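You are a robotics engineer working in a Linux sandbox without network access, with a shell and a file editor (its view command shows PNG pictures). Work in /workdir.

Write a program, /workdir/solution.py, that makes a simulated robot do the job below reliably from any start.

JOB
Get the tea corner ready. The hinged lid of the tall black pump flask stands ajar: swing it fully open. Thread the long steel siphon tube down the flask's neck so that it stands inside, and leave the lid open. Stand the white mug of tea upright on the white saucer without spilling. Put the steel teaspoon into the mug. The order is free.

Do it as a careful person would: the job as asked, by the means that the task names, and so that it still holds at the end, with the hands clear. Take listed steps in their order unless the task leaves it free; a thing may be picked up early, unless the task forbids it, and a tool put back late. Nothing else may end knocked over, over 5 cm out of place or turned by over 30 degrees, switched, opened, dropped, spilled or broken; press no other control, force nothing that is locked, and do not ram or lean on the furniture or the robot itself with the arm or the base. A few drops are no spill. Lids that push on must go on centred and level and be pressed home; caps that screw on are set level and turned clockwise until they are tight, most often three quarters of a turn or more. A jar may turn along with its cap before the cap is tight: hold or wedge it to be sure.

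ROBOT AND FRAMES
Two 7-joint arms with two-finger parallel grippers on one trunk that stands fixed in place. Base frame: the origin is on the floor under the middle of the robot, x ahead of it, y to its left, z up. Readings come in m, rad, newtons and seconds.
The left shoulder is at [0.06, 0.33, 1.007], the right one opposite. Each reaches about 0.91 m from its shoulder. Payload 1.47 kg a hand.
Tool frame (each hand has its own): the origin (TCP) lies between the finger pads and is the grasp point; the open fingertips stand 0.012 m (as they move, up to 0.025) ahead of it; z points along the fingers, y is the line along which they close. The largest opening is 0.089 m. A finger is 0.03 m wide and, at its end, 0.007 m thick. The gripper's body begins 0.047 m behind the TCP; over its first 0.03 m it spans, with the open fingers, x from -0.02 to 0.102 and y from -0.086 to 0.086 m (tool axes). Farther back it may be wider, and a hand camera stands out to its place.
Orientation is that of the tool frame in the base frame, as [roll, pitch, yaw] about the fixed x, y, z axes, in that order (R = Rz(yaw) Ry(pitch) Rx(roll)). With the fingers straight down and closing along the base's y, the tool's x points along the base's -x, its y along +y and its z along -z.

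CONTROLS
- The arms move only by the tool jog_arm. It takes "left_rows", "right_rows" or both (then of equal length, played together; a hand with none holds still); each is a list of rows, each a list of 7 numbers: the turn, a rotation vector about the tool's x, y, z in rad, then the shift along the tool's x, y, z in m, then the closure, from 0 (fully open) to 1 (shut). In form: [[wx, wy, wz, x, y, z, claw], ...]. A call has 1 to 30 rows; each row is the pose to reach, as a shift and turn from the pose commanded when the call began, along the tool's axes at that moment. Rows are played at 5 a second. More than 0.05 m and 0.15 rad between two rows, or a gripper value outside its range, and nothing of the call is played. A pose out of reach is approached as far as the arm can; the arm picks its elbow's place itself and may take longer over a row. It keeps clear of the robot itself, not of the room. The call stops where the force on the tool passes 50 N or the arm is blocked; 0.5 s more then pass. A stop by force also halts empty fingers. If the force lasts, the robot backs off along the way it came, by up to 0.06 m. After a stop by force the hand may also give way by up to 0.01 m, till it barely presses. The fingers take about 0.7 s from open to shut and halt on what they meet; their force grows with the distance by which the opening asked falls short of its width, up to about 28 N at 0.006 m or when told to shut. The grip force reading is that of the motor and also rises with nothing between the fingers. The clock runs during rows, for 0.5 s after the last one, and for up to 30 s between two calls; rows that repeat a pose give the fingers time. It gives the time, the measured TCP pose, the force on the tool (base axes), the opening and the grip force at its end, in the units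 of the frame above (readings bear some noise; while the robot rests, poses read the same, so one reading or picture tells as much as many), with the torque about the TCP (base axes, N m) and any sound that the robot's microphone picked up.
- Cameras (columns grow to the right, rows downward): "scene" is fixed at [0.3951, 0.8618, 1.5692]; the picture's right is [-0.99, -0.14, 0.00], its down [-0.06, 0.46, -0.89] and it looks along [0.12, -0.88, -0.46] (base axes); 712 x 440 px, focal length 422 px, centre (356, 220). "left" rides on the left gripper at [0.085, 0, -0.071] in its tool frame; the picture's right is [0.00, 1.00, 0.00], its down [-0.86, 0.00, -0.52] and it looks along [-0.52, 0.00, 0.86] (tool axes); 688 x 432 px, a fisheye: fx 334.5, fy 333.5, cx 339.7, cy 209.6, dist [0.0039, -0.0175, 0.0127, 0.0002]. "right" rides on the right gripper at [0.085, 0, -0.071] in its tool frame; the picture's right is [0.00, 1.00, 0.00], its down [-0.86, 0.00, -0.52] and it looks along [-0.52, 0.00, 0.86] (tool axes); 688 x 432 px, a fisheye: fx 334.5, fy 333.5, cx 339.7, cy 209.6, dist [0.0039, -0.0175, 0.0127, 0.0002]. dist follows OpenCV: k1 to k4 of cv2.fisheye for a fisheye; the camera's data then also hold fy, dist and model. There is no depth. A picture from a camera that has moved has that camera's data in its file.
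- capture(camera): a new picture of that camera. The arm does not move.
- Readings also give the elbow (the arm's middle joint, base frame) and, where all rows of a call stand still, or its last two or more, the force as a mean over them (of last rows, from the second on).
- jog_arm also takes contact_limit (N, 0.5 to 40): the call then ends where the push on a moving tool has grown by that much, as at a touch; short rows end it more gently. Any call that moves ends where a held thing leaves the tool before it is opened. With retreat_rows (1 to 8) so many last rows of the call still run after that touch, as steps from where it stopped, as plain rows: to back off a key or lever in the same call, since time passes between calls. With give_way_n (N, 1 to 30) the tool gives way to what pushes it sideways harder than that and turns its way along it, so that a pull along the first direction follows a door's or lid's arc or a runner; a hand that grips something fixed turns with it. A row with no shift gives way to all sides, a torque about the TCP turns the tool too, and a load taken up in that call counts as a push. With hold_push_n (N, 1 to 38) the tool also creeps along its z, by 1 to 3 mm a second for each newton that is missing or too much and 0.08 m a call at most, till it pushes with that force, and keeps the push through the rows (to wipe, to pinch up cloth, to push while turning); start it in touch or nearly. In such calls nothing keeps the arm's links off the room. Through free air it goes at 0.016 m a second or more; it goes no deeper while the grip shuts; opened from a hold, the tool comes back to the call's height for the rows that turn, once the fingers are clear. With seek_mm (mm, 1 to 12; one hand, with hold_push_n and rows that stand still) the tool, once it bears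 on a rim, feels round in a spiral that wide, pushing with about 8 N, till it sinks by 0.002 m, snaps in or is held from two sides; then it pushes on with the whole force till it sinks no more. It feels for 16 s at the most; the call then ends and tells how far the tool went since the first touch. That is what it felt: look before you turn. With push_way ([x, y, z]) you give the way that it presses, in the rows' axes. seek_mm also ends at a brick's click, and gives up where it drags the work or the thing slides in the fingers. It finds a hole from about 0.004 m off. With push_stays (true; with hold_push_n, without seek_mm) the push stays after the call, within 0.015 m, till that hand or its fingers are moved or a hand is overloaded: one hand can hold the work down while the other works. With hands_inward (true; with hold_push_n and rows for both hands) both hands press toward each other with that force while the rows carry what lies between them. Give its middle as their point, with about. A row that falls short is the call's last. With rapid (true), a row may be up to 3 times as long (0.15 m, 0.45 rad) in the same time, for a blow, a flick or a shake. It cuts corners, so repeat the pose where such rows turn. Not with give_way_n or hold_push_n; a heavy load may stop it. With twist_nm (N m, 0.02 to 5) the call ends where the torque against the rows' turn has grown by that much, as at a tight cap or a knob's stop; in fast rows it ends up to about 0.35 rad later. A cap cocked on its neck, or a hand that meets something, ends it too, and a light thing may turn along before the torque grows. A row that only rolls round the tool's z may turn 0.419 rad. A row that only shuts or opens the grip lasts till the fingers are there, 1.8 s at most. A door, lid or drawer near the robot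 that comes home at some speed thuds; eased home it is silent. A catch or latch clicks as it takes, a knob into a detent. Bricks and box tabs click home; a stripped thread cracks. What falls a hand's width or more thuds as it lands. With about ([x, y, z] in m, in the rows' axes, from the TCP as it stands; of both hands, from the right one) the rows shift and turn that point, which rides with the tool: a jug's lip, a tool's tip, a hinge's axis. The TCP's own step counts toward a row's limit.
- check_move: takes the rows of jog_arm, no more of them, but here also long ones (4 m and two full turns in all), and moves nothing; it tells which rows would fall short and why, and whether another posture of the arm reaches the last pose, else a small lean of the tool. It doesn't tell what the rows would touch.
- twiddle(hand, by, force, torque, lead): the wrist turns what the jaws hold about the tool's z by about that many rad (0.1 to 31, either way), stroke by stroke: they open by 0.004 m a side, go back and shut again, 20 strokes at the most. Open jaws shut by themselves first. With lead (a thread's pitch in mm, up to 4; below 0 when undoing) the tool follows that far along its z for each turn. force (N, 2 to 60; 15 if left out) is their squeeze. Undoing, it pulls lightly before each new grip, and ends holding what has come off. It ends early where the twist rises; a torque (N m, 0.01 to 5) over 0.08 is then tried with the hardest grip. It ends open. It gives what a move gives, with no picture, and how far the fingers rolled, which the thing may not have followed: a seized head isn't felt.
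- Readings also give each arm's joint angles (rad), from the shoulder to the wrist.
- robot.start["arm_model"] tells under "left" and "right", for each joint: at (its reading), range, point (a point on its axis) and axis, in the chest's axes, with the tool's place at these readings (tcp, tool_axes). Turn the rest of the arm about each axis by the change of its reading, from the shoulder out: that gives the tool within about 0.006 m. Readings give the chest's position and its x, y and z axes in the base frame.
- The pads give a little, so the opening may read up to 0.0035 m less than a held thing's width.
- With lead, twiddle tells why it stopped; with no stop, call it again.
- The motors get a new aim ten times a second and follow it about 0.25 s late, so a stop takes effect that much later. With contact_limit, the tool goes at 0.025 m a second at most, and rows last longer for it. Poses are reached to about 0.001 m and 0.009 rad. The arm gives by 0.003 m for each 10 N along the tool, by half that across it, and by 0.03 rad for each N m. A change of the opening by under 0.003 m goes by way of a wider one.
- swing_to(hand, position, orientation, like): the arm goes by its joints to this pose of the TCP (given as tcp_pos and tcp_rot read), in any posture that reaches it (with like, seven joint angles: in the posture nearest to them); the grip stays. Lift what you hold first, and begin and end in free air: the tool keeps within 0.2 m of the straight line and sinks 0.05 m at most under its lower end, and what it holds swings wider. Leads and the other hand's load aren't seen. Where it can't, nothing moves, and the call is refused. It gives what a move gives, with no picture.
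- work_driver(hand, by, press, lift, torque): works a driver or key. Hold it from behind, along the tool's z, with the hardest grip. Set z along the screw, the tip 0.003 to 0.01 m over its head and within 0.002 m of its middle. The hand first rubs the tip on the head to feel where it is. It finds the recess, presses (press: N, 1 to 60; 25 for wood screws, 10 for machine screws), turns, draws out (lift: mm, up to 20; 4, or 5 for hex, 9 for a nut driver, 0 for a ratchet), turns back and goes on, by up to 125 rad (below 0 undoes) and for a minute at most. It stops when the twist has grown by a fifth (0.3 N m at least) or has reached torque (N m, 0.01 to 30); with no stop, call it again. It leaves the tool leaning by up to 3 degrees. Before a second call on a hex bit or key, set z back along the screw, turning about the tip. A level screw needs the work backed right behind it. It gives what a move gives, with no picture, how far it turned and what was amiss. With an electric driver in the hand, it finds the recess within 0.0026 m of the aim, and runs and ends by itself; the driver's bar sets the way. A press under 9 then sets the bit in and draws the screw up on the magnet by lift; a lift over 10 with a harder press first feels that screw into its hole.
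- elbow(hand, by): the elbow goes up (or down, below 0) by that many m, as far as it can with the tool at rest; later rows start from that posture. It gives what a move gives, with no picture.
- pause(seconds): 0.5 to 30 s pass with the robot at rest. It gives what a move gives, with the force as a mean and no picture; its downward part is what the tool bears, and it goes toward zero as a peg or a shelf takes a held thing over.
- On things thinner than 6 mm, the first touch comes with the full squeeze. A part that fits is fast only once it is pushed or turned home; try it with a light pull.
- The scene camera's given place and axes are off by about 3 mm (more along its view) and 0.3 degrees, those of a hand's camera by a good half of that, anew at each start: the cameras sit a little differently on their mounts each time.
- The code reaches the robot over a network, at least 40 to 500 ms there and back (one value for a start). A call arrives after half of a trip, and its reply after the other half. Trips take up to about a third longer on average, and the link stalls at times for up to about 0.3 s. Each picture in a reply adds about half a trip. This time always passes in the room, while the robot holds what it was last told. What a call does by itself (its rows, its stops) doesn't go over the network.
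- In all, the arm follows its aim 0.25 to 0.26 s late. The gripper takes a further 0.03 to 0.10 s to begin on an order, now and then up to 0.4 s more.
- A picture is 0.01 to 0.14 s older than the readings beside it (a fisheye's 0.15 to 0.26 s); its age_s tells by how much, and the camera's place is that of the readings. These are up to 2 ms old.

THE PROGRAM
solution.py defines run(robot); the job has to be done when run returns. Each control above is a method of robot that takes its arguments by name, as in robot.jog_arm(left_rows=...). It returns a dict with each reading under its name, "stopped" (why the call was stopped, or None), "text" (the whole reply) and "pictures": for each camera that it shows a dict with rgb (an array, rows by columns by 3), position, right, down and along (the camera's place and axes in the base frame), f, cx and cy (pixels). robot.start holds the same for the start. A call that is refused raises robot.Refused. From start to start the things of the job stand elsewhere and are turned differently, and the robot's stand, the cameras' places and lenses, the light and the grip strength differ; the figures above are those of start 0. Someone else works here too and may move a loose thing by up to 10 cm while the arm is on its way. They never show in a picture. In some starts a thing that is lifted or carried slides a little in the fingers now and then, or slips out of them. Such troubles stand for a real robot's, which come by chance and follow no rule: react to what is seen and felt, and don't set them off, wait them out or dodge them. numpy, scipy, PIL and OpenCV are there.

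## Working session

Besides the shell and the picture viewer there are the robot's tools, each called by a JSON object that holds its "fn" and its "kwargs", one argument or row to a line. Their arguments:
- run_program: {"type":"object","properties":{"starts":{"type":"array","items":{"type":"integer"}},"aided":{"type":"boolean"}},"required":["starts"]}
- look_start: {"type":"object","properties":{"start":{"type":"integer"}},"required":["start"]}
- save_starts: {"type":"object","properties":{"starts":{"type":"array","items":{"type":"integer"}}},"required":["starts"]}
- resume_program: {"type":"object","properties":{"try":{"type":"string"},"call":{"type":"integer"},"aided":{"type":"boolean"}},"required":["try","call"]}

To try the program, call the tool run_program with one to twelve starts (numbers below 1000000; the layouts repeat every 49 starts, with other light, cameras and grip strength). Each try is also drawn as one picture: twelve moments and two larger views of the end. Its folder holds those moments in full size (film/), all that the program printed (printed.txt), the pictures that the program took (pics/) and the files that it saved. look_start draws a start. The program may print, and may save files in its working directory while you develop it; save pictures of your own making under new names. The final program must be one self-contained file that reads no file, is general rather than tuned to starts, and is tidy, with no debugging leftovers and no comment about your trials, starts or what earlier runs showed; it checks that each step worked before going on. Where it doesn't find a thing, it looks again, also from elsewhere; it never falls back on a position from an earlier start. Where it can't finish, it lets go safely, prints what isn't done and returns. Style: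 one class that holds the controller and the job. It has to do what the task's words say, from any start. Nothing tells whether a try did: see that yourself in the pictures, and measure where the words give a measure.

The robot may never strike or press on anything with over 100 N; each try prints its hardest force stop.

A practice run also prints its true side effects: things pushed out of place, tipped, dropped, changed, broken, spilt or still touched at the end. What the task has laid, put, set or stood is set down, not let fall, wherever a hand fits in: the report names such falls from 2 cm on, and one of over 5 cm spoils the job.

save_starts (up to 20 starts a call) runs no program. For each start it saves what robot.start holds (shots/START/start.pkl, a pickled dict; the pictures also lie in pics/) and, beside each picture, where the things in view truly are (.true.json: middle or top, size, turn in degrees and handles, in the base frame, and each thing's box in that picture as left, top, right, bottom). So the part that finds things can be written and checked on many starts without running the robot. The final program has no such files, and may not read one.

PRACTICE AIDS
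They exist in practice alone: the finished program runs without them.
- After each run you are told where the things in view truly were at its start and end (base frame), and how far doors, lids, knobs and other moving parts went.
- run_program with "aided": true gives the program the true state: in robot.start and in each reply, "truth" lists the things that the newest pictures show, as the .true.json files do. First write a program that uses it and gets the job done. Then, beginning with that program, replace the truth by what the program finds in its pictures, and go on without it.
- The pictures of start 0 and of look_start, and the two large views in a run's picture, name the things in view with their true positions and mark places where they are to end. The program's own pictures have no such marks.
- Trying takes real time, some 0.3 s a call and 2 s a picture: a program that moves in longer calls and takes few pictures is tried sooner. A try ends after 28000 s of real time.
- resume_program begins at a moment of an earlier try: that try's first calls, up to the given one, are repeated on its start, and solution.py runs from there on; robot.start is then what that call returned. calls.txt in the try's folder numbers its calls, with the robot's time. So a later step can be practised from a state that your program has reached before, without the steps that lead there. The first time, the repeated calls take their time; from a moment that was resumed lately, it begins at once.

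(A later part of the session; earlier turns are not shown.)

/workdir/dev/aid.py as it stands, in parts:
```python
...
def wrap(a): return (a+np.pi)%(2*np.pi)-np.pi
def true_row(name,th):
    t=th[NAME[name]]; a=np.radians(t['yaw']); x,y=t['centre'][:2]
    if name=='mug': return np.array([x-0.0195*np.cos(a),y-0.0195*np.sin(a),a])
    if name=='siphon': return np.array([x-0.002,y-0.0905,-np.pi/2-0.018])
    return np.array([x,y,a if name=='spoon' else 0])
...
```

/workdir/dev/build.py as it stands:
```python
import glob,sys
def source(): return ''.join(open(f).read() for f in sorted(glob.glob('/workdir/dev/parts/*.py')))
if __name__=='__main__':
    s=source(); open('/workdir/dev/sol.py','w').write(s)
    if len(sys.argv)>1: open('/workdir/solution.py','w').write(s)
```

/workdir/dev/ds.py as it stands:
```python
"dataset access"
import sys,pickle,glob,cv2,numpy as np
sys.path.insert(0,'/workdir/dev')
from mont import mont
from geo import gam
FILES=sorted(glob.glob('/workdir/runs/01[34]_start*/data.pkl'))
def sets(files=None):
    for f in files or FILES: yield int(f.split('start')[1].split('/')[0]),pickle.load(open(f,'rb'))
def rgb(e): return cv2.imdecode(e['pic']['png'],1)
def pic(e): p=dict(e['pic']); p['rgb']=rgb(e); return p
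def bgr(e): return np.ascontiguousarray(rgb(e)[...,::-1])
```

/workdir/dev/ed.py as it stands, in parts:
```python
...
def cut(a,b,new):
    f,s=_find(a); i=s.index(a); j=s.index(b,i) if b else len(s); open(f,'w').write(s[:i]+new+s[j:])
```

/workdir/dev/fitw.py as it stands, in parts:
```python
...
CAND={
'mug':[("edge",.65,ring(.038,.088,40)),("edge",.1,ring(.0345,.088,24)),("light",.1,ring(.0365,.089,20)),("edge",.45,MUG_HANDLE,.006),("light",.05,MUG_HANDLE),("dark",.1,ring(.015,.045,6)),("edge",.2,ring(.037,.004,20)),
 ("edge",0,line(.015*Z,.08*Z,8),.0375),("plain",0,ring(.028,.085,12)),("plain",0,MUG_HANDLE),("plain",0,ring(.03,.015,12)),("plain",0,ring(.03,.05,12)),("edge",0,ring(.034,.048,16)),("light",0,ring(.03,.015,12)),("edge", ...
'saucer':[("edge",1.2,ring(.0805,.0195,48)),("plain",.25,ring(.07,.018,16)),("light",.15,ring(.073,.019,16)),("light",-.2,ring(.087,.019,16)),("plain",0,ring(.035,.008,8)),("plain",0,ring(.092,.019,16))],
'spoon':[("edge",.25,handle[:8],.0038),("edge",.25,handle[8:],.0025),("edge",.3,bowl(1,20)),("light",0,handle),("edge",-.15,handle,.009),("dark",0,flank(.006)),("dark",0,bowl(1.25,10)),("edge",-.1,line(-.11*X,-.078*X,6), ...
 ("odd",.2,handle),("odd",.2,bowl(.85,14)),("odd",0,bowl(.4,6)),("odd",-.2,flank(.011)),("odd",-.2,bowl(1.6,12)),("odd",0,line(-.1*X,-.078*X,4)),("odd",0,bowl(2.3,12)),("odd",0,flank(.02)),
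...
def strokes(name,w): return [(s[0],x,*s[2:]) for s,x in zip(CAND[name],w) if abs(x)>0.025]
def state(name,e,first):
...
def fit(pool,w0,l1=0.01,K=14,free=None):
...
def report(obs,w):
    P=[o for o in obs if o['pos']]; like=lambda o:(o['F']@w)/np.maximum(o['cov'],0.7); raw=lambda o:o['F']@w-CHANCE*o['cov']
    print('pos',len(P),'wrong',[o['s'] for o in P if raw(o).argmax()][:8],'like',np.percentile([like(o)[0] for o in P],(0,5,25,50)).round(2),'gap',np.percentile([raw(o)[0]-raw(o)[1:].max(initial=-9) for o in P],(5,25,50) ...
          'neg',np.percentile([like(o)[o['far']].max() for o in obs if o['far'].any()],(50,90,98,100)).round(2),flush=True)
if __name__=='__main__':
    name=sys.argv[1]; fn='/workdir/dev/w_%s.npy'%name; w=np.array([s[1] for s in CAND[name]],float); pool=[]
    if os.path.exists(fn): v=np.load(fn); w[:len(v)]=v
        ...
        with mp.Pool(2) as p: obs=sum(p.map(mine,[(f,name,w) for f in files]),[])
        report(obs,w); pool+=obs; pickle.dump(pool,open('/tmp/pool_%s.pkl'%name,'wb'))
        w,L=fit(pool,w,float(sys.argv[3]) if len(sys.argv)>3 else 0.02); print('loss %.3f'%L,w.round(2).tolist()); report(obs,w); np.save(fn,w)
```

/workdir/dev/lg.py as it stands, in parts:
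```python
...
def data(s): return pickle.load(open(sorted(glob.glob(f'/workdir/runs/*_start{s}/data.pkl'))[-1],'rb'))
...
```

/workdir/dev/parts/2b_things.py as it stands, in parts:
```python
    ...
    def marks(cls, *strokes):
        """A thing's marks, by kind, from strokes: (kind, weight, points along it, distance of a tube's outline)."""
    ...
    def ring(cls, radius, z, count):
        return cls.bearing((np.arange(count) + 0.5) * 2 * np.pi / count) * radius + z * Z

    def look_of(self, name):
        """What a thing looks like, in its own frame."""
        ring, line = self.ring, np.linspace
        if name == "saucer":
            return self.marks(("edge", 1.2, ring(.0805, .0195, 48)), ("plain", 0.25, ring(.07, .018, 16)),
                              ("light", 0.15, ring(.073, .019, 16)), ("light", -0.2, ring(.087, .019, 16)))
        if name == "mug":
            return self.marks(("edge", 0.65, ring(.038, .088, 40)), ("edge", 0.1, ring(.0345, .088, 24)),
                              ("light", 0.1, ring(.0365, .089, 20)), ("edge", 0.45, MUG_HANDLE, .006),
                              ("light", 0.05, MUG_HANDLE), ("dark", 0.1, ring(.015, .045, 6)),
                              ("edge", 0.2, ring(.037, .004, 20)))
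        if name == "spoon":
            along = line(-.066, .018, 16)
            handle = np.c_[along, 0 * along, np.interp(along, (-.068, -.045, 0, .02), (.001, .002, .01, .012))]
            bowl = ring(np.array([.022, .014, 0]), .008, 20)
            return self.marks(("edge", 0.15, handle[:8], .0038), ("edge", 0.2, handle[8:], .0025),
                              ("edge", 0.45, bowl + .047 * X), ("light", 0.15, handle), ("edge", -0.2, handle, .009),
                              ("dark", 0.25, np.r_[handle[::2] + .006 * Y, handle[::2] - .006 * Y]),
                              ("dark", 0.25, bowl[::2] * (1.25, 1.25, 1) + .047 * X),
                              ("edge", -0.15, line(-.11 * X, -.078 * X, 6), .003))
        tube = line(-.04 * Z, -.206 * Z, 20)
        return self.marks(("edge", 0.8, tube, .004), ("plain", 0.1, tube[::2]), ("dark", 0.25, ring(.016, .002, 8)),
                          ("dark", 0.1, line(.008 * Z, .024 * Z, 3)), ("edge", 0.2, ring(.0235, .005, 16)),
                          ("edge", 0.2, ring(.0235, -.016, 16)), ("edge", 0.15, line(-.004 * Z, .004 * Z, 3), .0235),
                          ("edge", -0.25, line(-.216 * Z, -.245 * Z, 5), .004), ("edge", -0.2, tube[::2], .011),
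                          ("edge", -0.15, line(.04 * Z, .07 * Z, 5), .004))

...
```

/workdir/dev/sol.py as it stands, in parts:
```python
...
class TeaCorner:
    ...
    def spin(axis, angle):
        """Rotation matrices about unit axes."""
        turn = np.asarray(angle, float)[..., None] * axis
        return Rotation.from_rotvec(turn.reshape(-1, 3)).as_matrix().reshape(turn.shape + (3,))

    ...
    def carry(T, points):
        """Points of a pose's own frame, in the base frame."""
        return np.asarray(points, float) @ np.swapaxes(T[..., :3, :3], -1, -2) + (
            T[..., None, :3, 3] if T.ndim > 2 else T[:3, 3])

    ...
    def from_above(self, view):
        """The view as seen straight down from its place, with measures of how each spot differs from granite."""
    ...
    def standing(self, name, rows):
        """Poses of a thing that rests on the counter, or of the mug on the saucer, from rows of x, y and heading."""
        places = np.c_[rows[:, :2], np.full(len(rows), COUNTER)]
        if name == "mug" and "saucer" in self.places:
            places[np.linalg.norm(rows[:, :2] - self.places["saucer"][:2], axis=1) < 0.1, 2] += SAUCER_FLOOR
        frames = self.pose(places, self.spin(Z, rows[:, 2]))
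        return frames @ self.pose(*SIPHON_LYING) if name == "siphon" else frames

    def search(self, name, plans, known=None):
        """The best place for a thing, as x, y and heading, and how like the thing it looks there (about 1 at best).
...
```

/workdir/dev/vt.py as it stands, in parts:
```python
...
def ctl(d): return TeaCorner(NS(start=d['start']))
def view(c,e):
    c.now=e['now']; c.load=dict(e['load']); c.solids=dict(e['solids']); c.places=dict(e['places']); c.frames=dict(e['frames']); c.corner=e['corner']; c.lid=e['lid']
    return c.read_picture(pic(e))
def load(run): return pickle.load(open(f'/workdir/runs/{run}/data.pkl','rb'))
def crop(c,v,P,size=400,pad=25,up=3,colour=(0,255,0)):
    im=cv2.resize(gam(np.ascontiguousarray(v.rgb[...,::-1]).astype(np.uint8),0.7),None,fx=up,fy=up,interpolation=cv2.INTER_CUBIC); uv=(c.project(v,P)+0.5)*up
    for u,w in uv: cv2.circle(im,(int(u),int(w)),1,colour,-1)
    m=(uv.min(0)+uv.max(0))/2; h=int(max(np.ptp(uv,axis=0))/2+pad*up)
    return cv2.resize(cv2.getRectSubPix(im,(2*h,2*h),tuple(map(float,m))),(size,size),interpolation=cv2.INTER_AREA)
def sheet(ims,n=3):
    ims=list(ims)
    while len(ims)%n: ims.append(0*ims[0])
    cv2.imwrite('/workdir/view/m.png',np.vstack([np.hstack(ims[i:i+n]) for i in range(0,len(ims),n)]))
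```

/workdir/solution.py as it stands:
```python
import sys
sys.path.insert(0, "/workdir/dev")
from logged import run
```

```bash
sleep 540; cat /tmp/fit_spoon.txt; cat /tmp/py_out.* 2>/dev/null | head -30
```

```text
pos 166 wrong ['15_start131#13', '16_start146#27', '16_start146#28', '16_start146#33', '16_start2#24', '16_start2#38', '16_start205#1', '16_start205#2'] like [0.13 0.25 0.52 0.59] gap [-0.18  0.02  0.07] neg [0.46 0.58 0.68 1.  ]
loss 1.416 [0.27, -0.06, 0.18, 0.24, -0.01, 0.31, 0.1, -0.08, 0.26, 0.07, 0.26, -0.37, -0.37, -0.69, -0.48, -0.07, -0.1, 0.06, -0.24, 0.0, -0.04, -0.28, -0.14, -0.29, 0.07, 0.03, -0.22]
pos 166 wrong ['16_start146#0', '16_start146#27', '16_start146#33', '16_start205#1', '16_start205#12', '16_start205#13', '16_start205#23', '16_start205#27'] like [0.1  0.38 0.75 0.92] gap [-0.07  0.07  0.18] neg [0.3  0.49 0.63 0.81]
pos 167 wrong ['15_start131#13', '15_start131#14', '15_start7#1', '15_start7#89', '16_start146#27', '16_start146#28', '16_start146#33', '16_start205#1'] like [0.12 0.53 0.86 1.07] gap [-0.21  0.01  0.1 ] neg [0.73 0.94 1.05 1.19]
loss 1.665 [0.25, 0.16, 0.36, 0.18, -0.06, 0.27, 0.1, -0.01, 0.24, 0.16, 0.13, -0.29, -0.24, -0.16, -0.32, 0.01, 0.05, 0.02, -0.14, -0.01, -0.07, -0.01, -0.06, 0.01, -0.0, 0.07, -0.1]
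pos 167 wrong ['15_start131#13', '15_start7#118', '16_start146#33', '16_start205#12', '16_start205#13', '16_start205#23', '16_start205#27', '16_start44#11'] like [0.08 0.46 0.69 0.83] gap [-0.05  0.08  0.13] neg [0.35 0.54 0.65 0.71]
```

```bash
cd /workdir; cat dev/vt.py; cat dev/show.py; cat dev/logged.py
```

```text
"vision test bed for data.pkl of logged.py"
from ds import *
from logged import *
import geo
from types import SimpleNamespace as NS
def ctl(d): return TeaCorner(NS(start=d['start']))
def view(c,e):
    c.now=e['now']; c.load=dict(e['load']); c.solids=dict(e['solids']); c.places=dict(e['places']); c.frames=dict(e['frames']); c.corner=e['corner']; c.lid=e['lid']
    return c.read_picture(pic(e))
def load(run): return pickle.load(open(f'/workdir/runs/{run}/data.pkl','rb'))
def crop(c,v,P,size=400,pad=25,up=3,colour=(0,255,0)):
    im=cv2.resize(gam(np.ascontiguousarray(v.rgb[...,::-1]).astype(np.uint8),0.7),None,fx=up,fy=up,interpolation=cv2.INTER_CUBIC); uv=(c.project(v,P)+0.5)*up
    for u,w in uv: cv2.circle(im,(int(u),int(w)),1,colour,-1)
    m=(uv.min(0)+uv.max(0))/2; h=int(max(np.ptp(uv,axis=0))/2+pad*up)
    return cv2.resize(cv2.getRectSubPix(im,(2*h,2*h),tuple(map(float,m))),(size,size),interpolation=cv2.INTER_AREA)
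def sheet(ims,n=3):
    ims=list(ims)
    while len(ims)%n: ims.append(0*ims[0])
    cv2.imwrite('/workdir/view/m.png',np.vstack([np.hstack(ims[i:i+n]) for i in range(0,len(ims),n)]))
"show.py rundir scale idx... -> view/m.png"
from ds import *
d=pickle.load(open(f'/workdir/runs/{sys.argv[1]}/data.pkl','rb')); sc=float(sys.argv[2]); ims=[]
for k in sys.argv[3:]:
    e=d['data'][int(k)]; im=cv2.resize(gam(bgr(e),0.8),(int(700*sc),int(436*sc)),interpolation=cv2.INTER_AREA); cv2.putText(im,k+' '+e['tag'][:20],(4,14),0,0.5,(0,255,255),1); ims.append(im)
n=2 if sc>0.7 else 3
while len(ims)%n: ims.append(0*ims[0])
cv2.imwrite('/workdir/view/m.png',np.vstack([np.hstack(ims[i:i+n]) for i in range(0,len(ims),n)]))
"the real program with a log (log.txt) and tagged pictures (data.pkl); the truth, if given, is only logged"
from aid import *
import traceback,inspect,builtins
def chain(k=2): return '<'.join([f.function for f in inspect.stack(0)[k:] if f.filename.endswith('sol.py')][:3])
class Logged(TeaCorner):
    def setup(s): s.th={}; s.data=[]; s.f=open('log.txt','w'); s.merge(s.robot.start.get('truth')); s.t0=time.process_time()
    def say(s,*a): print('%5.0f'%s.now['time_s'],s.robot.n,*a,file=s.f,flush=True)
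    def merge(s,ts):
        s.th=dict(s.th)
        for t in ts or []: s.th[t['name']]=t
    def capture(s,cam):
        r=s.robot.capture(camera=cam); s.merge(r.get('truth')); p=dict(r['pictures'][cam]); v=s.read_picture(p)
        p['png']=cv2.imencode('.png',p.pop('rgb'))[1]
        s.data.append(dict(tag=chain(),cam=cam,pic=p,th=s.th,seen=[t['name'] for t in r.get('truth') or []],now={k:v for k,v in s.now.items() if k not in('pictures','text','truth')},load=dict(s.load),
            solids=dict(s.solids),places=dict(s.places),frames=dict(s.frames),corner=s.corner,lid=s.lid,lifted=set(s.lifted),nscenes=len(s.scenes)))
        return v
    def err(s,name,row):
        if NAME[name] not in s.th: return np.round(row,3)
        e=row-true_row(name,s.th); return '[%.1f %.1f %.0f]'%(1000*e[0],1000*e[1],np.degrees(wrap(e[2])))
    def search(s,name,plans,known=None):
        row,like=TeaCorner.search(s,name,plans,known); rows,v=s.rivals; far=np.linalg.norm(rows[:,:2]-row[:2],axis=1)>0.03
        s.say(' #%d'%(len(s.data)-1),chain(),name,len(plans),s.err(name,row),'like %.2f'%like,'gap %.2f'%(v[0]-v[far].max(initial=-9)),'' if known is None else 'vis %.2f'%s.in_sight(name,plans[0]))
        return row,like
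    def search_flask(s,views,finest):
        row,sc=TeaCorner.search_flask(s,views,finest); e=row
        if 'far flask lid' in s.th: e=row-np.r_[lidframe(s.th),np.radians(s.th['far flask lid']['now'])]
        s.say(' #%d'%(len(s.data)-1),chain(),'flask',len(finest),'[%.1f %.1f %.0f %.0f]'%(1000*e[0],1000*e[1],np.degrees(wrap(e[2])),np.degrees(e[3])),'lid %.0f score %.2f'%(np.degrees(row[3]),sc)); return row,sc
    def ease(s,hand,poses,limit,step=0.005):
        r=TeaCorner.ease(s,hand,poses,limit,step)
        if s.now['stopped'] or r>0.003: s.say('  ease',chain(),hand,'short %.3f'%r,s.now[hand+'_ft_force'])
        return r
    def hold(s,hand,name,frame,balls): s.say('  hold',hand,name,s.opening(hand)); TeaCorner.hold(s,hand,name,frame,balls)
    def reach_neck(s,hand):
        w=TeaCorner.reach_neck(s,hand); s.say('  rise',list(RISES)[11-len(w)],'grip',np.round(s.grip[[2,0],[2,3]],3)); return w
    def siphon_has_slid(s,hand):
        s.gauged=0,0,-9,np.zeros(3); r=TeaCorner.siphon_has_slid(s,hand); g=s.gauged
        s.say(' #%d'%(len(s.data)-1),'slid',r,'%.1fmm %.1fdeg like %.2f'%(g[0]*1000,np.degrees(g[1]),g[2]),np.round(1000*(g[3]-s.th['flask siphon']['centre'])) if s.th else ''); return r
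    def reach_lid(s):
        r=TeaCorner.reach_lid(s); s.say('  lid',r[0],r[2],'%.0f'%np.degrees(r[3])); return r
    def neck_is_covered(s):
        r=TeaCorner.neck_is_covered(s); s.say(' #%d'%(len(s.data)-1),'covered',r); return r
    def tea_hidden(s,*a):
        r=TeaCorner.tea_hidden(s,*a); s.say(' #%d'%(len(s.data)-1),'tea %.3f'%r); return r
    def attempt(s,is_done,act):
        r=TeaCorner.attempt(s,is_done,act); s.say('==',act.__name__,r); return r
def run(robot):
    import sol
    n=which(robot); r=Spy(robot,False); r.pics=type('N',(),{'append':lambda s,x:0})(); c=Logged(r); c.setup(); t0=time.time()
    sol.print=lambda *a: (c.say('!!',*a),builtins.print(*a))
    try: c.work()
    except Exception as e: c.say(traceback.format_exc()); print(traceback.format_exc()[-600:])
    c.say('real %.0fs cpu %.0fs'%(time.time()-t0,time.process_time()-c.t0))
    pickle.dump(dict(n=n,data=c.data,log=r.log,start={k:v for k,v in robot.start.items() if k!='pictures'}),open('data.pkl','wb'))
```

```bash
cd /workdir; cat > /tmp/w1.py <<'E'
from vt import *
ims=[]
for s in ['015_start131#13','015_start7#118','016_start146#33','016_start205#12','016_start205#13','016_start205#23','016_start205#27','016_start44#11','016_start146#27']:
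    run,i=s.split('#'); d=load(run); c=ctl(d); e=d['data'][int(i)]; v=view(c,e); tr=true_row('spoon',e['th'])
    P=c.carry(c.standing('spoon',tr[None])[0],np.array([(-.07,0,0),(.07,0,0.008)]))
    im=crop(c,v,P,size=330,pad=30); cv2.putText(im,s+' '+e['tag'][:12],(4,14),0,0.45,(0,255,255),1); ims.append(im); print(s,np.round(v.position-np.r_[tr[:2],.9],2), NAME['spoon'] in e['seen'])
sheet(ims)
E
dev/py /tmp/w1.py
```

```text
015_start131#13 [ 0.05 -0.26  0.12] True
015_start7#118 [-0.11  0.18  0.37] True
016_start146#33 [-0.05  0.28  0.28] True
016_start205#12 [-0.17 -0.28  0.09] True
016_start205#13 [-0.16 -0.25  0.05] True
016_start205#23 [-0.13  0.31  0.23] True
016_start205#27 [0.02 0.34 0.17] True
016_start44#11 [ 0.15 -0.05  0.3 ] True
016_start146#27 [0.1  0.32 0.21] True
```

View /workdir/view/m.png

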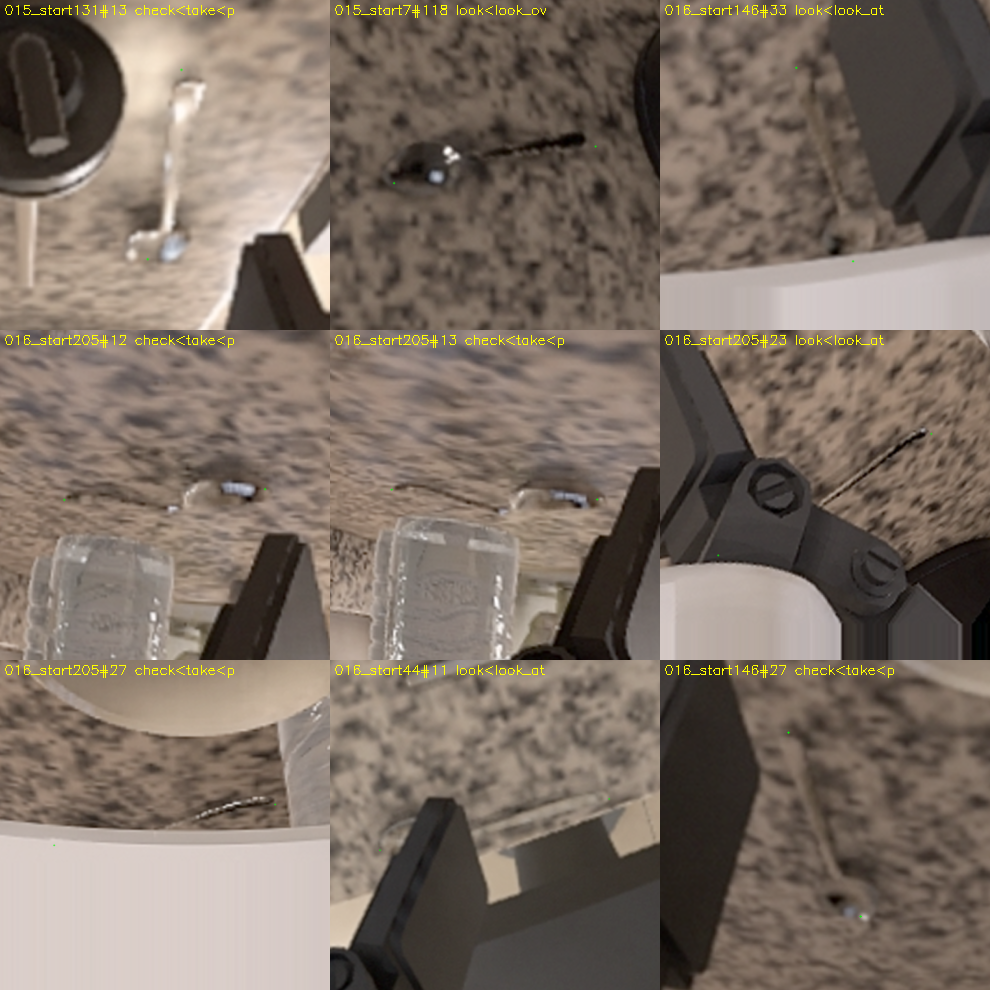

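```bash
sleep 200; cat /tmp/fit_spoon.txt | tail -3; cat /tmp/py_out.* 2>/dev/null | tail -3
```

```text
pos 174 wrong ['15_start7#32', '15_start7#75', '15_start7#80', '16_start146#27', '16_start146#28', '16_start146#33', '16_start205#1', '16_start205#12'] like [0.08 0.35 0.7  0.84] gap [-0.09  0.05  0.15] neg [0.46 0.61 0.71 0.81]
loss 1.793 [0.24, 0.2, 0.4, 0.13, -0.09, 0.21, 0.05, -0.1, 0.22, 0.18, 0.09, -0.25, -0.26, -0.15, -0.23, 0.03, 0.05, 0.04, -0.16, -0.02, -0.09, -0.1, -0.05, -0.02, -0.0, 0.04, -0.05]
pos 174 wrong ['15_start7#75', '15_start7#105', '16_start146#27', '16_start146#28', '16_start146#33', '16_start205#1', '16_start205#12', '16_start205#13'] like [0.14 0.34 0.68 0.81] gap [-0.08  0.05  0.14] neg [0.41 0.55 0.66 0.78]
```

```bash
cd /workdir; cat > /tmp/w2.py <<'E'
from fitw import *
import fitw
name=sys.argv[1]; pool=pickle.load(open('/tmp/pool_%s.pkl'%name,'rb')); cache={}
def info(s):
    run,i=s.split('#')
    if run not in cache:
        d=load('0'+run); cache[run]=[(np.array(e['pic']['position']),e['th']) for e in d['data']]
    p,th=cache[run][int(i)]; r=p-np.r_[true_row(name,th)[:2],.9]; return np.degrees(np.arcsin(r[2]/np.linalg.norm(r)))
fair=[]
for o in pool:
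    if o['pos'] and (info(o['s'])<45 or o['vis']<0.55):
        o=dict(o,pos=0,F=o['F'][1:],cov=o['cov'][1:],far=o['far'][1:])
    fair.append(o)
pickle.dump(fair,open('/tmp/fair_%s.pkl'%name,'wb'))
w=np.load('/workdir/dev/w_%s.npy'%name); report(fair,w)
w,L=fit(fair,w,0.01); print(L,w.round(2).tolist()); report(fair,w)
free=np.ones(len(w))
while free.sum()>11:
    cand=[k for k in np.argsort(np.abs(w)) if free[k]][:3]; res=[]
    for k in cand:
        f=free.copy(); f[k]=0; res.append((fit(fair,w,0.01,free=f),f))
    (w,L),free=min(res,key=lambda r:r[0][1]); print(int(free.sum()),'%.3f'%L,[(k,round(w[k],2)) for k in np.flatnonzero(free).tolist()] if free.sum()<17 else '',flush=True)
    if free.sum()<17: report(fair,w)
E
time dev/py /tmp/w2.py spoon | sed 's/np.float64//g'
```

```text
pos 382 wrong ['16_start2#38', '16_start67#41', '18_start344#12', '15_start7#118', '16_start67#41', '18_start344#12', '18_start344#27', '18_start346#38'] like [0.4  0.6  0.75 0.87] gap [0.02 0.11 0.18] neg [0.37 0.52 0.64 0.87]
0.9994439599006884 [0.19, 0.25, 0.46, 0.14, -0.1, 0.24, 0.08, -0.11, 0.24, 0.14, 0.05, -0.4, -0.27, -0.11, -0.22, 0.11, 0.04, 0.04, -0.27, -0.07, -0.16, -0.1, 0.02, 0.01, -0.01, 0.07, -0.06]
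pos 382 wrong ['16_start2#38', '16_start44#28', '16_start67#41', '16_start7#0', '18_start344#12', '15_start7#118', '16_start67#41', '18_start344#12'] like [0.36 0.57 0.71 0.84] gap [0.01 0.1  0.17] neg [0.35 0.51 0.6  0.73]
26 1.000 
25 1.000 
24 1.000 
23 1.003 
22 1.005 
21 1.007 
20 1.010 
19 1.014 
18 1.020 
17 1.026 
16 1.028 [(0, (0.19)), (1, (0.25)), (2, (0.45)), (3, (0.14)), (4, (-0.12)), (5, (0.22)), (6, (0.1)), (7, (-0.1)), (8, (0.24)), (9, (0.19)), (11, (-0.39)), (12, (-0.26)), (14, (-0.18)), (18, (-0.32)), (20, (-0.15)), (21, (-0.12))]
pos 382 wrong ['16_start2#38', '16_start205#2', '16_start44#28', '16_start67#41', '16_start7#0', '18_start344#12', '18_start346#33', '18_start346#44'] like [0.36 0.57 0.71 0.84] gap [-0.    0.1   0.17] neg [0.35 0.51 0.6  0.72]
15 1.033 [(0, (0.18)), (1, (0.25)), (2, (0.45)), (3, (0.14)), (5, (0.22)), (6, (0.1)), (7, (-0.1)), (8, (0.24)), (9, (0.19)), (11, (-0.39)), (12, (-0.26)), (14, (-0.18)), (18, (-0.31)), (20, (-0.15)), (21, (-0.12))]
pos 382 wrong ['16_start2#38', '16_start205#2', '16_start67#41', '18_start344#12', '18_start346#33', '18_start346#44', '15_start7#118', '16_start205#37'] like [0.37 0.57 0.71 0.84] gap [-0.01  0.1   0.17] neg [0.35 0.51 0.61 0.72]
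14 1.042 [(0, (0.17)), (1, (0.24)), (2, (0.46)), (3, (0.13)), (5, (0.21)), (6, (0.1)), (8, (0.24)), (9, (0.19)), (11, (-0.41)), (12, (-0.25)), (14, (-0.19)), (18, (-0.32)), (20, (-0.15)), (21, (-0.12))]
pos 382 wrong ['16_start2#38', '16_start205#2', '16_start67#41', '18_start344#12', '18_start346#33', '15_start7#118', '16_start205#37', '16_start44#11'] like [0.34 0.57 0.71 0.83] gap [-0.01  0.1   0.17] neg [0.35 0.52 0.62 0.73]
13 1.058 [(0, (0.16)), (1, (0.26)), (2, (0.5)), (3, (0.13)), (5, (0.25)), (8, (0.22)), (9, (0.23)), (11, (-0.42)), (12, (-0.25)), (14, (-0.2)), (18, (-0.31)), (20, (-0.15)), (21, (-0.12))]
pos 382 wrong ['16_start2#38', '16_start205#2', '16_start67#41', '16_start7#0', '18_start344#12', '18_start346#12', '18_start346#33', '18_start346#44'] like [0.33 0.57 0.71 0.83] gap [-0.01  0.09  0.17] neg [0.35 0.52 0.63 0.73]
12 1.078 [(0, (0.14)), (1, (0.22)), (2, (0.49)), (3, (0.14)), (5, (0.26)), (8, (0.2)), (9, (0.24)), (11, (-0.39)), (12, (-0.25)), (14, (-0.2)), (18, (-0.32)), (21, (-0.13))]
pos 382 wrong ['16_start2#38', '16_start205#2', '16_start44#28', '16_start67#41', '18_start344#12', '18_start344#28', '18_start346#12', '18_start346#33'] like [0.36 0.57 0.72 0.82] gap [-0.01  0.09  0.17] neg [0.35 0.53 0.64 0.75]
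11 1.103 [(1, (0.24)), (2, (0.5)), (3, (0.16)), (5, (0.34)), (8, (0.26)), (9, (0.23)), (11, (-0.42)), (12, (-0.26)), (14, (-0.22)), (18, (-0.36)), (21, (-0.13))]
pos 382 wrong ['16_start2#38', '16_start205#2', '16_start44#11', '16_start44#28', '16_start67#41', '16_start7#0', '18_start344#12', '18_start344#28'] like [0.31 0.56 0.71 0.82] gap [-0.02  0.08  0.16] neg [0.35 0.53 0.64 0.75]
real	1m14.869s
user	1m13.652s
sys	0m0.719s
```

```bash
cd /workdir; cat > /tmp/e1.py <<'E'
from ed import *
cut('''            bowl = ring(np.array([.022, .014, 0]), .008, 20)''','''        tube = line(-.04 * Z, -.206 * Z, 20)''','''            bowl = {size: ring(size * np.array([.022, .014, 0]), .008, 16) + .047 * X for size in (.85, 1, 1.25, 1.6, 2.3)}
            near, far = (np.r_[handle[::2] + off * Y, handle[::2] - off * Y] for off in (.006, .011))
            return self.marks(("edge", 0.18, handle[:8], .0038), ("edge", 0.25, handle[8:], .0025), ("edge", 0.45, bowl[1]),
                              ("edge", -0.15, handle[::2]), ("edge", -0.1, line(-.11 * X, -.078 * X, 6), .003),
                              ("light", 0.14, handle), ("dark", 0.22, near), ("dark", 0.1, bowl[1.25]),
                              ("odd", 0.24, handle), ("odd", 0.19, bowl[.85]), ("odd", -0.39, far), ("odd", -0.26, bowl[1.6]),
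                              ("odd", -0.18, bowl[2.3]), ("green", -0.31, far), ("plain", -0.12, far))
''')
E
cat dev/ed.py; dev/py /tmp/e1.py; python3 dev/build.py; grep -n -A16 'if name == "spoon":' dev/parts/2b_things.py
```

```text
"tiny editor for the parts"
import glob
def _find(a):
    hits=[f for f in glob.glob('/workdir/dev/parts/*.py') if a in open(f).read()]
    assert len(hits)==1 and open(hits[0]).read().count(a)==1,(a,hits)
    return hits[0],open(hits[0]).read()
def rep(a,b):
    f,s=_find(a); open(f,'w').write(s.replace(a,b))
def cut(a,b,new):
    f,s=_find(a); i=s.index(a); j=s.index(b,i) if b else len(s); open(f,'w').write(s[:i]+new+s[j:])
107:        if name == "spoon":
108-            along = line(-.066, .018, 16)
109-            handle = np.c_[along, 0 * along, np.interp(along, (-.068, -.045, 0, .02), (.001, .002, .01, .012))]
110-            bowl = {size: ring(size * np.array([.022, .014, 0]), .008, 16) + .047 * X for size in (.85, 1, 1.25, 1.6, 2.3)}
111-            near, far = (np.r_[handle[::2] + off * Y, handle[::2] - off * Y] for off in (.006, .011))
112-            return self.marks(("edge", 0.18, handle[:8], .0038), ("edge", 0.25, handle[8:], .0025), ("edge", 0.45, bowl[1]),
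113-                              ("edge", -0.15, handle[::2]), ("edge", -0.1, line(-.11 * X, -.078 * X, 6), .003),
114-                              ("light", 0.14, handle), ("dark", 0.22, near), ("dark", 0.1, bowl[1.25]),
115-                              ("odd", 0.24, handle), ("odd", 0.19, bowl[.85]), ("odd", -0.39, far), ("odd", -0.26, bowl[1.6]),
116-                              ("odd", -0.18, bowl[2.3]), ("green", -0.31, far), ("plain", -0.12, far))
117-        tube = line(-.04 * Z, -.206 * Z, 20)
118-        return self.marks(("edge", 0.8, tube, .004), ("plain", 0.1, tube[::2]), ("dark", 0.25, ring(.016, .002, 8)),
119-                          ("dark", 0.1, line(.008 * Z, .024 * Z, 3)), ("edge", 0.2, ring(.0235, .005, 16)),
120-                          ("edge", 0.2, ring(.0235, -.016, 16)), ("edge", 0.15, line(-.004 * Z, .004 * Z, 3), .0235),
121-                          ("edge", -0.25, line(-.216 * Z, -.245 * Z, 5), .004), ("edge", -0.2, tube[::2], .011),
122-                          ("edge", -0.15, line(.04 * Z, .07 * Z, 5), .004))
123-
```

```bash
cd /workdir; cp /tmp/w2.py dev/sparse.py; CAP=4000 dev/py dev/fitw.py siphon 3 0.03 > /tmp/fit_siphon.txt 2>&1; cat /tmp/fit_siphon.txt
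```

```text
Still running in the background as job /tmp/bash_jobs.1000/aac29081ffa4 (pid 6416).
```

```bash
cd /workdir; cat /tmp/fit_siphon.txt; time dev/py /tmp/w2.py siphon | sed 's/np.float64//g' | tail -14
```

```text
pos 51 wrong ['15_start131#14', '16_start205#12', '18_start346#0', '18_start352#19'] like [0.73 0.82 0.99 1.07] gap [-0.01  0.1   0.16] neg [0.71 0.87 0.99 1.02]
loss 0.444 [0.42, -0.1, -0.14, -0.01, 0.08, 0.24, 0.25, 0.08, -0.02, -0.11, 0.06, 0.4, 0.0, -0.05, -0.08, 0.27, 0.11, 0.08, -0.01, -0.08, 0.07, -0.1, 0.0, 0.27, -0.5, -0.25, 0.01, -0.07, -0.08]
pos 51 wrong ['15_start131#14', '16_start205#2', '16_start205#12', '16_start44#11', '18_start352#19'] like [0.56 0.62 0.82 0.9 ] gap [-0.08  0.14  0.23] neg [0.21 0.38 0.47 0.55]
pos 56 wrong ['15_start131#0', '15_start131#14', '16_start205#12', '18_start346#14', '18_start348#14', '18_start352#19'] like [0.69 0.79 0.92 0.99] gap [-0.09  0.1   0.16] neg [0.67 0.84 0.9  0.96]
loss 0.604 [0.34, 0.04, 0.07, 0.05, 0.11, 0.03, 0.18, 0.0, -0.26, -0.07, 0.07, 0.16, 0.2, -0.08, -0.01, 0.06, 0.06, 0.01, 0.02, -0.11, 0.0, -0.07, -0.0, 0.33, -0.38, -0.09, 0.02, -0.19, -0.26]
pos 56 wrong ['15_start131#0', '15_start131#14', '16_start205#12', '18_start343#14', '18_start346#14', '18_start348#14', '18_start352#19'] like [0.54 0.58 0.77 0.86] gap [-0.04  0.12  0.2 ] neg [0.29 0.42 0.5  0.53]
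pos 57 wrong ['15_start131#0', '15_start131#14', '16_start205#12', '18_start346#14', '18_start352#19'] like [0.55 0.59 0.8  0.88] gap [-0.01  0.13  0.19] neg [0.39 0.48 0.56 0.66]
loss 0.671 [0.35, 0.03, 0.05, 0.04, 0.14, 0.03, 0.16, -0.0, -0.15, -0.06, 0.09, 0.12, 0.17, -0.05, -0.01, 0.09, 0.06, 0.02, 0.01, -0.07, 0.01, -0.07, -0.0, 0.24, -0.36, -0.1, 0.04, -0.11, -0.17]
pos 57 wrong ['15_start131#0', '15_start131#14', '16_start205#12', '18_start346#14', '18_start352#19'] like [0.54 0.57 0.76 0.84] gap [-0.01  0.12  0.18] neg [0.33 0.44 0.51 0.62]
18 0.485 
17 0.489 
16 0.497 [(0, (0.38)), (2, (0.05)), (6, (0.16)), (8, (-0.3)), (10, (0.11)), (11, (0.12)), (12, (0.26)), (13, (-0.04)), (15, (0.06)), (21, (-0.17)), (23, (0.22)), (24, (-0.5)), (25, (-0.12)), (26, (0.1)), (27, (-0.12)), (28, (-0.25))]
pos 147 wrong ['16_start205#2', '16_start44#11', '18_start343#14', '18_start348#14', '15_start131#0'] like [0.56 0.63 0.77 0.83] gap [0.02 0.12 0.19] neg [0.3  0.43 0.52 0.57]
15 0.504 [(0, (0.38)), (2, (0.05)), (6, (0.16)), (8, (-0.3)), (10, (0.12)), (11, (0.14)), (12, (0.25)), (15, (0.05)), (21, (-0.19)), (23, (0.24)), (24, (-0.52)), (25, (-0.11)), (26, (0.12)), (27, (-0.12)), (28, (-0.29))]
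pos 147 wrong ['16_start205#2', '16_start44#11', '18_start343#14', '18_start348#14', '15_start131#0'] like [0.56 0.63 0.76 0.83] gap [0.03 0.13 0.2 ] neg [0.31 0.42 0.51 0.59]
14 0.514 [(0, (0.39)), (6, (0.18)), (8, (-0.31)), (10, (0.11)), (11, (0.14)), (12, (0.26)), (15, (0.05)), (21, (-0.19)), (23, (0.23)), (24, (-0.5)), (25, (-0.11)), (26, (0.18)), (27, (-0.12)), (28, (-0.31))]
pos 147 wrong ['16_start205#2', '16_start44#11', '18_start343#14', '18_start348#14'] like [0.54 0.62 0.76 0.82] gap [0.01 0.12 0.19] neg [0.31 0.43 0.52 0.58]
13 0.523 [(0, (0.41)), (6, (0.19)), (8, (-0.3)), (11, (0.15)), (12, (0.26)), (15, (0.05)), (21, (-0.19)), (23, (0.3)), (24, (-0.58)), (25, (-0.11)), (26, (0.19)), (27, (-0.12)), (28, (-0.32))]
pos 147 wrong ['16_start2#16', '16_start205#2', '16_start44#11', '18_start343#14', '18_start348#14'] like [0.54 0.61 0.75 0.84] gap [0.01 0.12 0.19] neg [0.31 0.43 0.53 0.59]
12 0.527 [(0, (0.41)), (6, (0.19)), (8, (-0.31)), (11, (0.15)), (12, (0.26)), (15, (0.05)), (21, (-0.19)), (23, (0.29)), (24, (-0.61)), (25, (-0.11)), (26, (0.19)), (28, (-0.33))]
pos 147 wrong ['16_start2#16', '16_start205#2', '16_start44#11', '18_start343#14', '18_start348#14'] like [0.53 0.61 0.75 0.83] gap [0.   0.12 0.2 ] neg [0.31 0.43 0.53 0.63]
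11 0.538 [(0, (0.42)), (6, (0.21)), (8, (-0.33)), (11, (0.16)), (12, (0.27)), (21, (-0.21)), (23, (0.3)), (24, (-0.6)), (25, (-0.12)), (26, (0.2)), (28, (-0.33))]
pos 147 wrong ['16_start2#16', '16_start205#2', '16_start44#11', '15_start131#0', '18_start343#14', '18_start348#14', '15_start131#0'] like [0.51 0.59 0.74 0.83] gap [0.01 0.11 0.2 ] neg [0.31 0.43 0.53 0.64]
real	0m48.353s
user	0m46.448s
sys	0m0.927s
```

```bash
cd /workdir; cat > dev/evalv.py <<'E'
"evalv.py name [glob]: reruns the logged searches for a thing with the current look_of (or ALT weights from env W)"
from fitw import *
import re
name=sys.argv[1]; W=eval(os.environ['W']) if 'W' in os.environ else None
def one(f):
    d=pickle.load(open(f,'rb')); c=ctl(d); out=[]; first=d['data'][3]['th']
    if W:
        w=np.zeros(len(CAND[name]))
        for k,x in W: w[k]=x
        c.look_of=lambda n: c.marks(*strokes(n,w))
    for l in open(f.replace('data.pkl','log.txt')):
        m=re.search(r'#(\d+) (\S+) %s (\d)'%name,l)
        if not m: continue
        i,ch,n=int(m[1]),m[2],int(m[3]); e=d['data'][i]; tr=state(name,e,first)
        if tr is None or isinstance(tr,str): continue
        plans=[c.from_above(view(c,d['data'][k])) for k in range(i-n+1,i+1)]; view(c,e)
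        row,like=c.search(name,plans,c.places[name] if ch.startswith('check') else None)
        er=c.spin(Z,-tr[2])@np.r_[(row-tr)[:2],0]
        out.append((f.split('/')[-2][1:]+'#%d'%i,ch.split('<')[0],1000*er[0],1000*er[1],np.degrees(wrap(row[2]-tr[2])),like))
    return out
files=[f for f in sorted(glob.glob('/workdir/runs/%s/data.pkl'%(sys.argv[2] if len(sys.argv)>2 else '0*'))) if f.split('/')[-2]>'015']
with mp.Pool(2) as p: R=sum(p.map(one,files),[])
for kind in ('survey','find','check'):
    r=[x for x in R if x[1]==kind]
    if not r: continue
    A=np.array([x[2:] for x in r]); good=(np.hypot(A[:,0],A[:,1])<12)&(abs(A[:,2])<15)
    print(kind,len(r),'mean',A[good,:3].mean(0).round(1),'sd',A[good,:3].std(0).round(1),'max',abs(A[good,:3]).max(0).round(1),'like',np.percentile(A[good,3],(0,10,50)).round(2),'bad',[(x[0],*np.round(x[2:5]).astype(int).tolist(),round(float(x[5]),2)) for x,g in zip(r,good) if not g])
E
dev/py dev/evalv.py siphon; W="[(0,.38),(2,.05),(6,.16),(8,-.3),(10,.12),(11,.14),(12,.25),(15,.05),(21,-.19),(23,.24),(24,-.52),(25,-.11),(26,.12),(27,-.12),(28,-.29)]" dev/py dev/evalv.py siphon;  dev/py dev/evalv.py spoon
```

```text
survey 16 mean [ 1.3  0.5 -0.2] sd [2.9 1.5 0.4] max [6.6 4.  0.8] like [0.72 0.75 0.81] bad []
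find 16 mean [-0.3  0.8  0.1] sd [2.5 1.4 0.3] max [6.1 4.  0.6] like [0.9  0.94 1.08] bad []
check 32 mean [-0.7  0.3  0. ] sd [2.4 1.5 1.3] max [4.8 3.  5.5] like [0.52 0.79 1.09] bad []
survey 16 mean [-0.4  0.7 -0.2] sd [2.1 1.4 0.2] max [4.6 3.  0.6] like [0.59 0.62 0.69] bad []
find 16 mean [-2.4  1.1  0.2] sd [2.2 1.6 0.3] max [6.8 3.7 0.6] like [0.72 0.75 0.91] bad []
check 32 mean [ 0.1  0.3 -0. ] sd [2.6 1.2 1.3] max [5.8 2.5 3.5] like [0.22 0.47 0.87] bad [('18_start352#20', -2, 3, 172, 0.45)]
survey 16 mean [ 1.9  0.  -0.2] sd [3.4 1.7 1.2] max [8.5 3.4 3.5] like [0.5  0.61 0.69] bad [('16_start205#2', 161, -26, -105, 0.59)]
find 54 mean [ 0.9 -0.8  0. ] sd [2.6 2.1 1.2] max [6.  4.6 4.6] like [0.52 0.63 0.77] bad [('15_start7#124', -191, 105, -18, 0.3), ('15_start7#128', -108, 64, 146, 0.25), ('16_start205#36', 77, -61, -105, 0.27), ('16_start44#34', -447, -62, -11, 0.32), ('16_start44#35', -195, -215, 6, 0.24), ('16_start67#41', -54, -2, 177, 0.74), ('16_start67#42', -37, 0, 174, 0.56)]
check 34 mean [1.5 0.6 0.3] sd [3.5 1.3 1. ] max [9.3 2.5 3.4] like [0.42 0.68 0.8 ] bad []
```

```bash
cd /workdir; cat > /tmp/w3.py <<'E'
from fitw import *
fair=pickle.load(open('/tmp/fair_siphon.pkl','rb')); n=len(CAND['siphon'])
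def W(l):
    w=np.zeros(n)
    for k,x in l: w[k]=x
    return w
old=np.array([s[1] for s in CAND['siphon']],float); report(fair,old)
for l in ([(0,.55),(2,.15),(4,.12),(5,.1),(6,.16),(7,-.12),(8,-.25),(9,-.08),(12,.16),(21,-.1),(23,.15),(24,-.3),(26,.08),(28,-.17)],
          [(0,.5),(2,.12),(4,.12),(5,.1),(6,.16),(7,-.1),(8,-.28),(12,.2),(21,-.14),(23,.2),(24,-.38),(26,.1),(28,-.2)]): report(fair,W(l))
E
dev/py /tmp/w3.py;  W="[(0,.5),(2,.12),(4,.12),(5,.1),(6,.16),(7,-.1),(8,-.28),(12,.2),(21,-.14),(23,.2),(24,-.38),(26,.1),(28,-.2)]" dev/py dev/evalv.py siphon
```

```text
pos 147 wrong ['18_start346#0', '15_start131#0', '18_start343#14', '18_start348#14', '15_start131#0', '16_start2#16'] like [0.47 0.68 0.89 1.  ] gap [0.03 0.12 0.17] neg [0.43 0.77 0.9  1.02]
pos 147 wrong ['18_start346#0', '15_start131#0', '18_start343#14', '18_start348#14', '15_start131#0'] like [0.47 0.58 0.72 0.78] gap [0.05 0.12 0.17] neg [0.33 0.45 0.54 0.7 ]
pos 147 wrong ['16_start205#2', '15_start131#0', '18_start343#14', '18_start348#14', '15_start131#0'] like [0.46 0.58 0.73 0.78] gap [0.03 0.13 0.18] neg [0.32 0.44 0.51 0.65]
survey 16 mean [-1.1  1.  -0.1] sd [1.9 1.1 0.3] max [4.1 2.8 0.6] like [0.53 0.57 0.64] bad []
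find 16 mean [-1.7  1.1  0.2] sd [2.4 1.6 0.3] max [6.5 4.  0.8] like [0.66 0.71 0.83] bad []
check 32 mean [-0.6  0.3 -0.1] sd [2.  1.3 1.5] max [5.1 2.9 5.3] like [0.28 0.43 0.82] bad []
```

```bash
cd /workdir; cat > /tmp/w1.py <<'E'
from vt import *
ims=[]
for s in ['015_start7#124','015_start7#128','016_start205#36','016_start44#34','016_start44#35','016_start67#41','016_start67#42','016_start205#2']:
    run,i=s.split('#'); d=load(run); c=ctl(d); e=d['data'][int(i)]; v=view(c,e); tr=true_row('spoon',e['th'])
    P=c.carry(c.standing('spoon',tr[None])[0],np.array([(-.07,0,0),(.07,0,0.008)]))
    im=crop(c,v,P,size=300,pad=30); cv2.putText(im,s+' '+e['tag'][:12],(4,14),0,0.45,(0,255,255),1); ims.append(im); print(s,np.round(v.position-np.r_[tr[:2],.9],2), NAME['spoon'] in e['seen'], e['th'][NAME['spoon']])
sheet(ims,4)
E
dev/py /tmp/w1.py | cut -c1-260
```

```text
015_start7#124 [-0.22  0.05  0.37] True {'name': 'teaspoon', 'centre': [0.659, -0.062, 0.907], 'size': [0.14, 0.029, 0.014], 'yaw': 104.0, 'tilt': 0, 'foot_top_z': [0.9, 0.914], 'handles': [[0.664, -0.081, 0.907]]}
015_start7#128 [-0.21 -0.09  0.33] True {'name': 'teaspoon', 'centre': [0.659, -0.062, 0.907], 'size': [0.14, 0.029, 0.014], 'yaw': 104.0, 'tilt': 0, 'foot_top_z': [0.9, 0.914], 'handles': [[0.664, -0.081, 0.907]]}
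016_start205#36 [-0.19  0.11  0.19] True {'name': 'teaspoon', 'centre': [0.477, -0.417, 0.907], 'size': [0.14, 0.029, 0.014], 'yaw': -161.0, 'tilt': 0, 'foot_top_z': [0.9, 0.914], 'handles': [[0.495, -0.411, 0.907]]}
016_start44#34 [ 0.08 -0.31  0.24] True {'name': 'teaspoon', 'centre': [0.375, 0.007, 0.907], 'size': [0.14, 0.029, 0.014], 'yaw': 81.0, 'tilt': 0, 'foot_top_z': [0.9, 0.914], 'handles': [[0.372, -0.012, 0.907]]}
016_start44#35 [0.1  0.14 0.37] True {'name': 'teaspoon', 'centre': [0.375, 0.007, 0.907], 'size': [0.14, 0.029, 0.014], 'yaw': 81.0, 'tilt': 0, 'foot_top_z': [0.9, 0.914], 'handles': [[0.372, -0.012, 0.907]]}
016_start67#41 [-0.08 -0.14  0.24] True {'name': 'teaspoon', 'centre': [0.533, 0.092, 0.907], 'size': [0.14, 0.029, 0.014], 'yaw': 89.0, 'tilt': 0, 'foot_top_z': [0.9, 0.914], 'handles': [[0.533, 0.073, 0.907]]}
016_start67#42 [-0.31 -0.23  0.2 ] True {'name': 'teaspoon', 'centre': [0.533, 0.092, 0.907], 'size': [0.14, 0.029, 0.014], 'yaw': 89.0, 'tilt': 0, 'foot_top_z': [0.9, 0.914], 'handles': [[0.533, 0.073, 0.907]]}
016_start205#2 [-0.17  0.06  0.37] True {'name': 'teaspoon', 'centre': [0.477, -0.417, 0.907], 'size': [0.14, 0.029, 0.014], 'yaw': -161.0, 'tilt': 0, 'foot_top_z': [0.9, 0.914], 'handles': [[0.495, -0.411, 0.907]]}
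```

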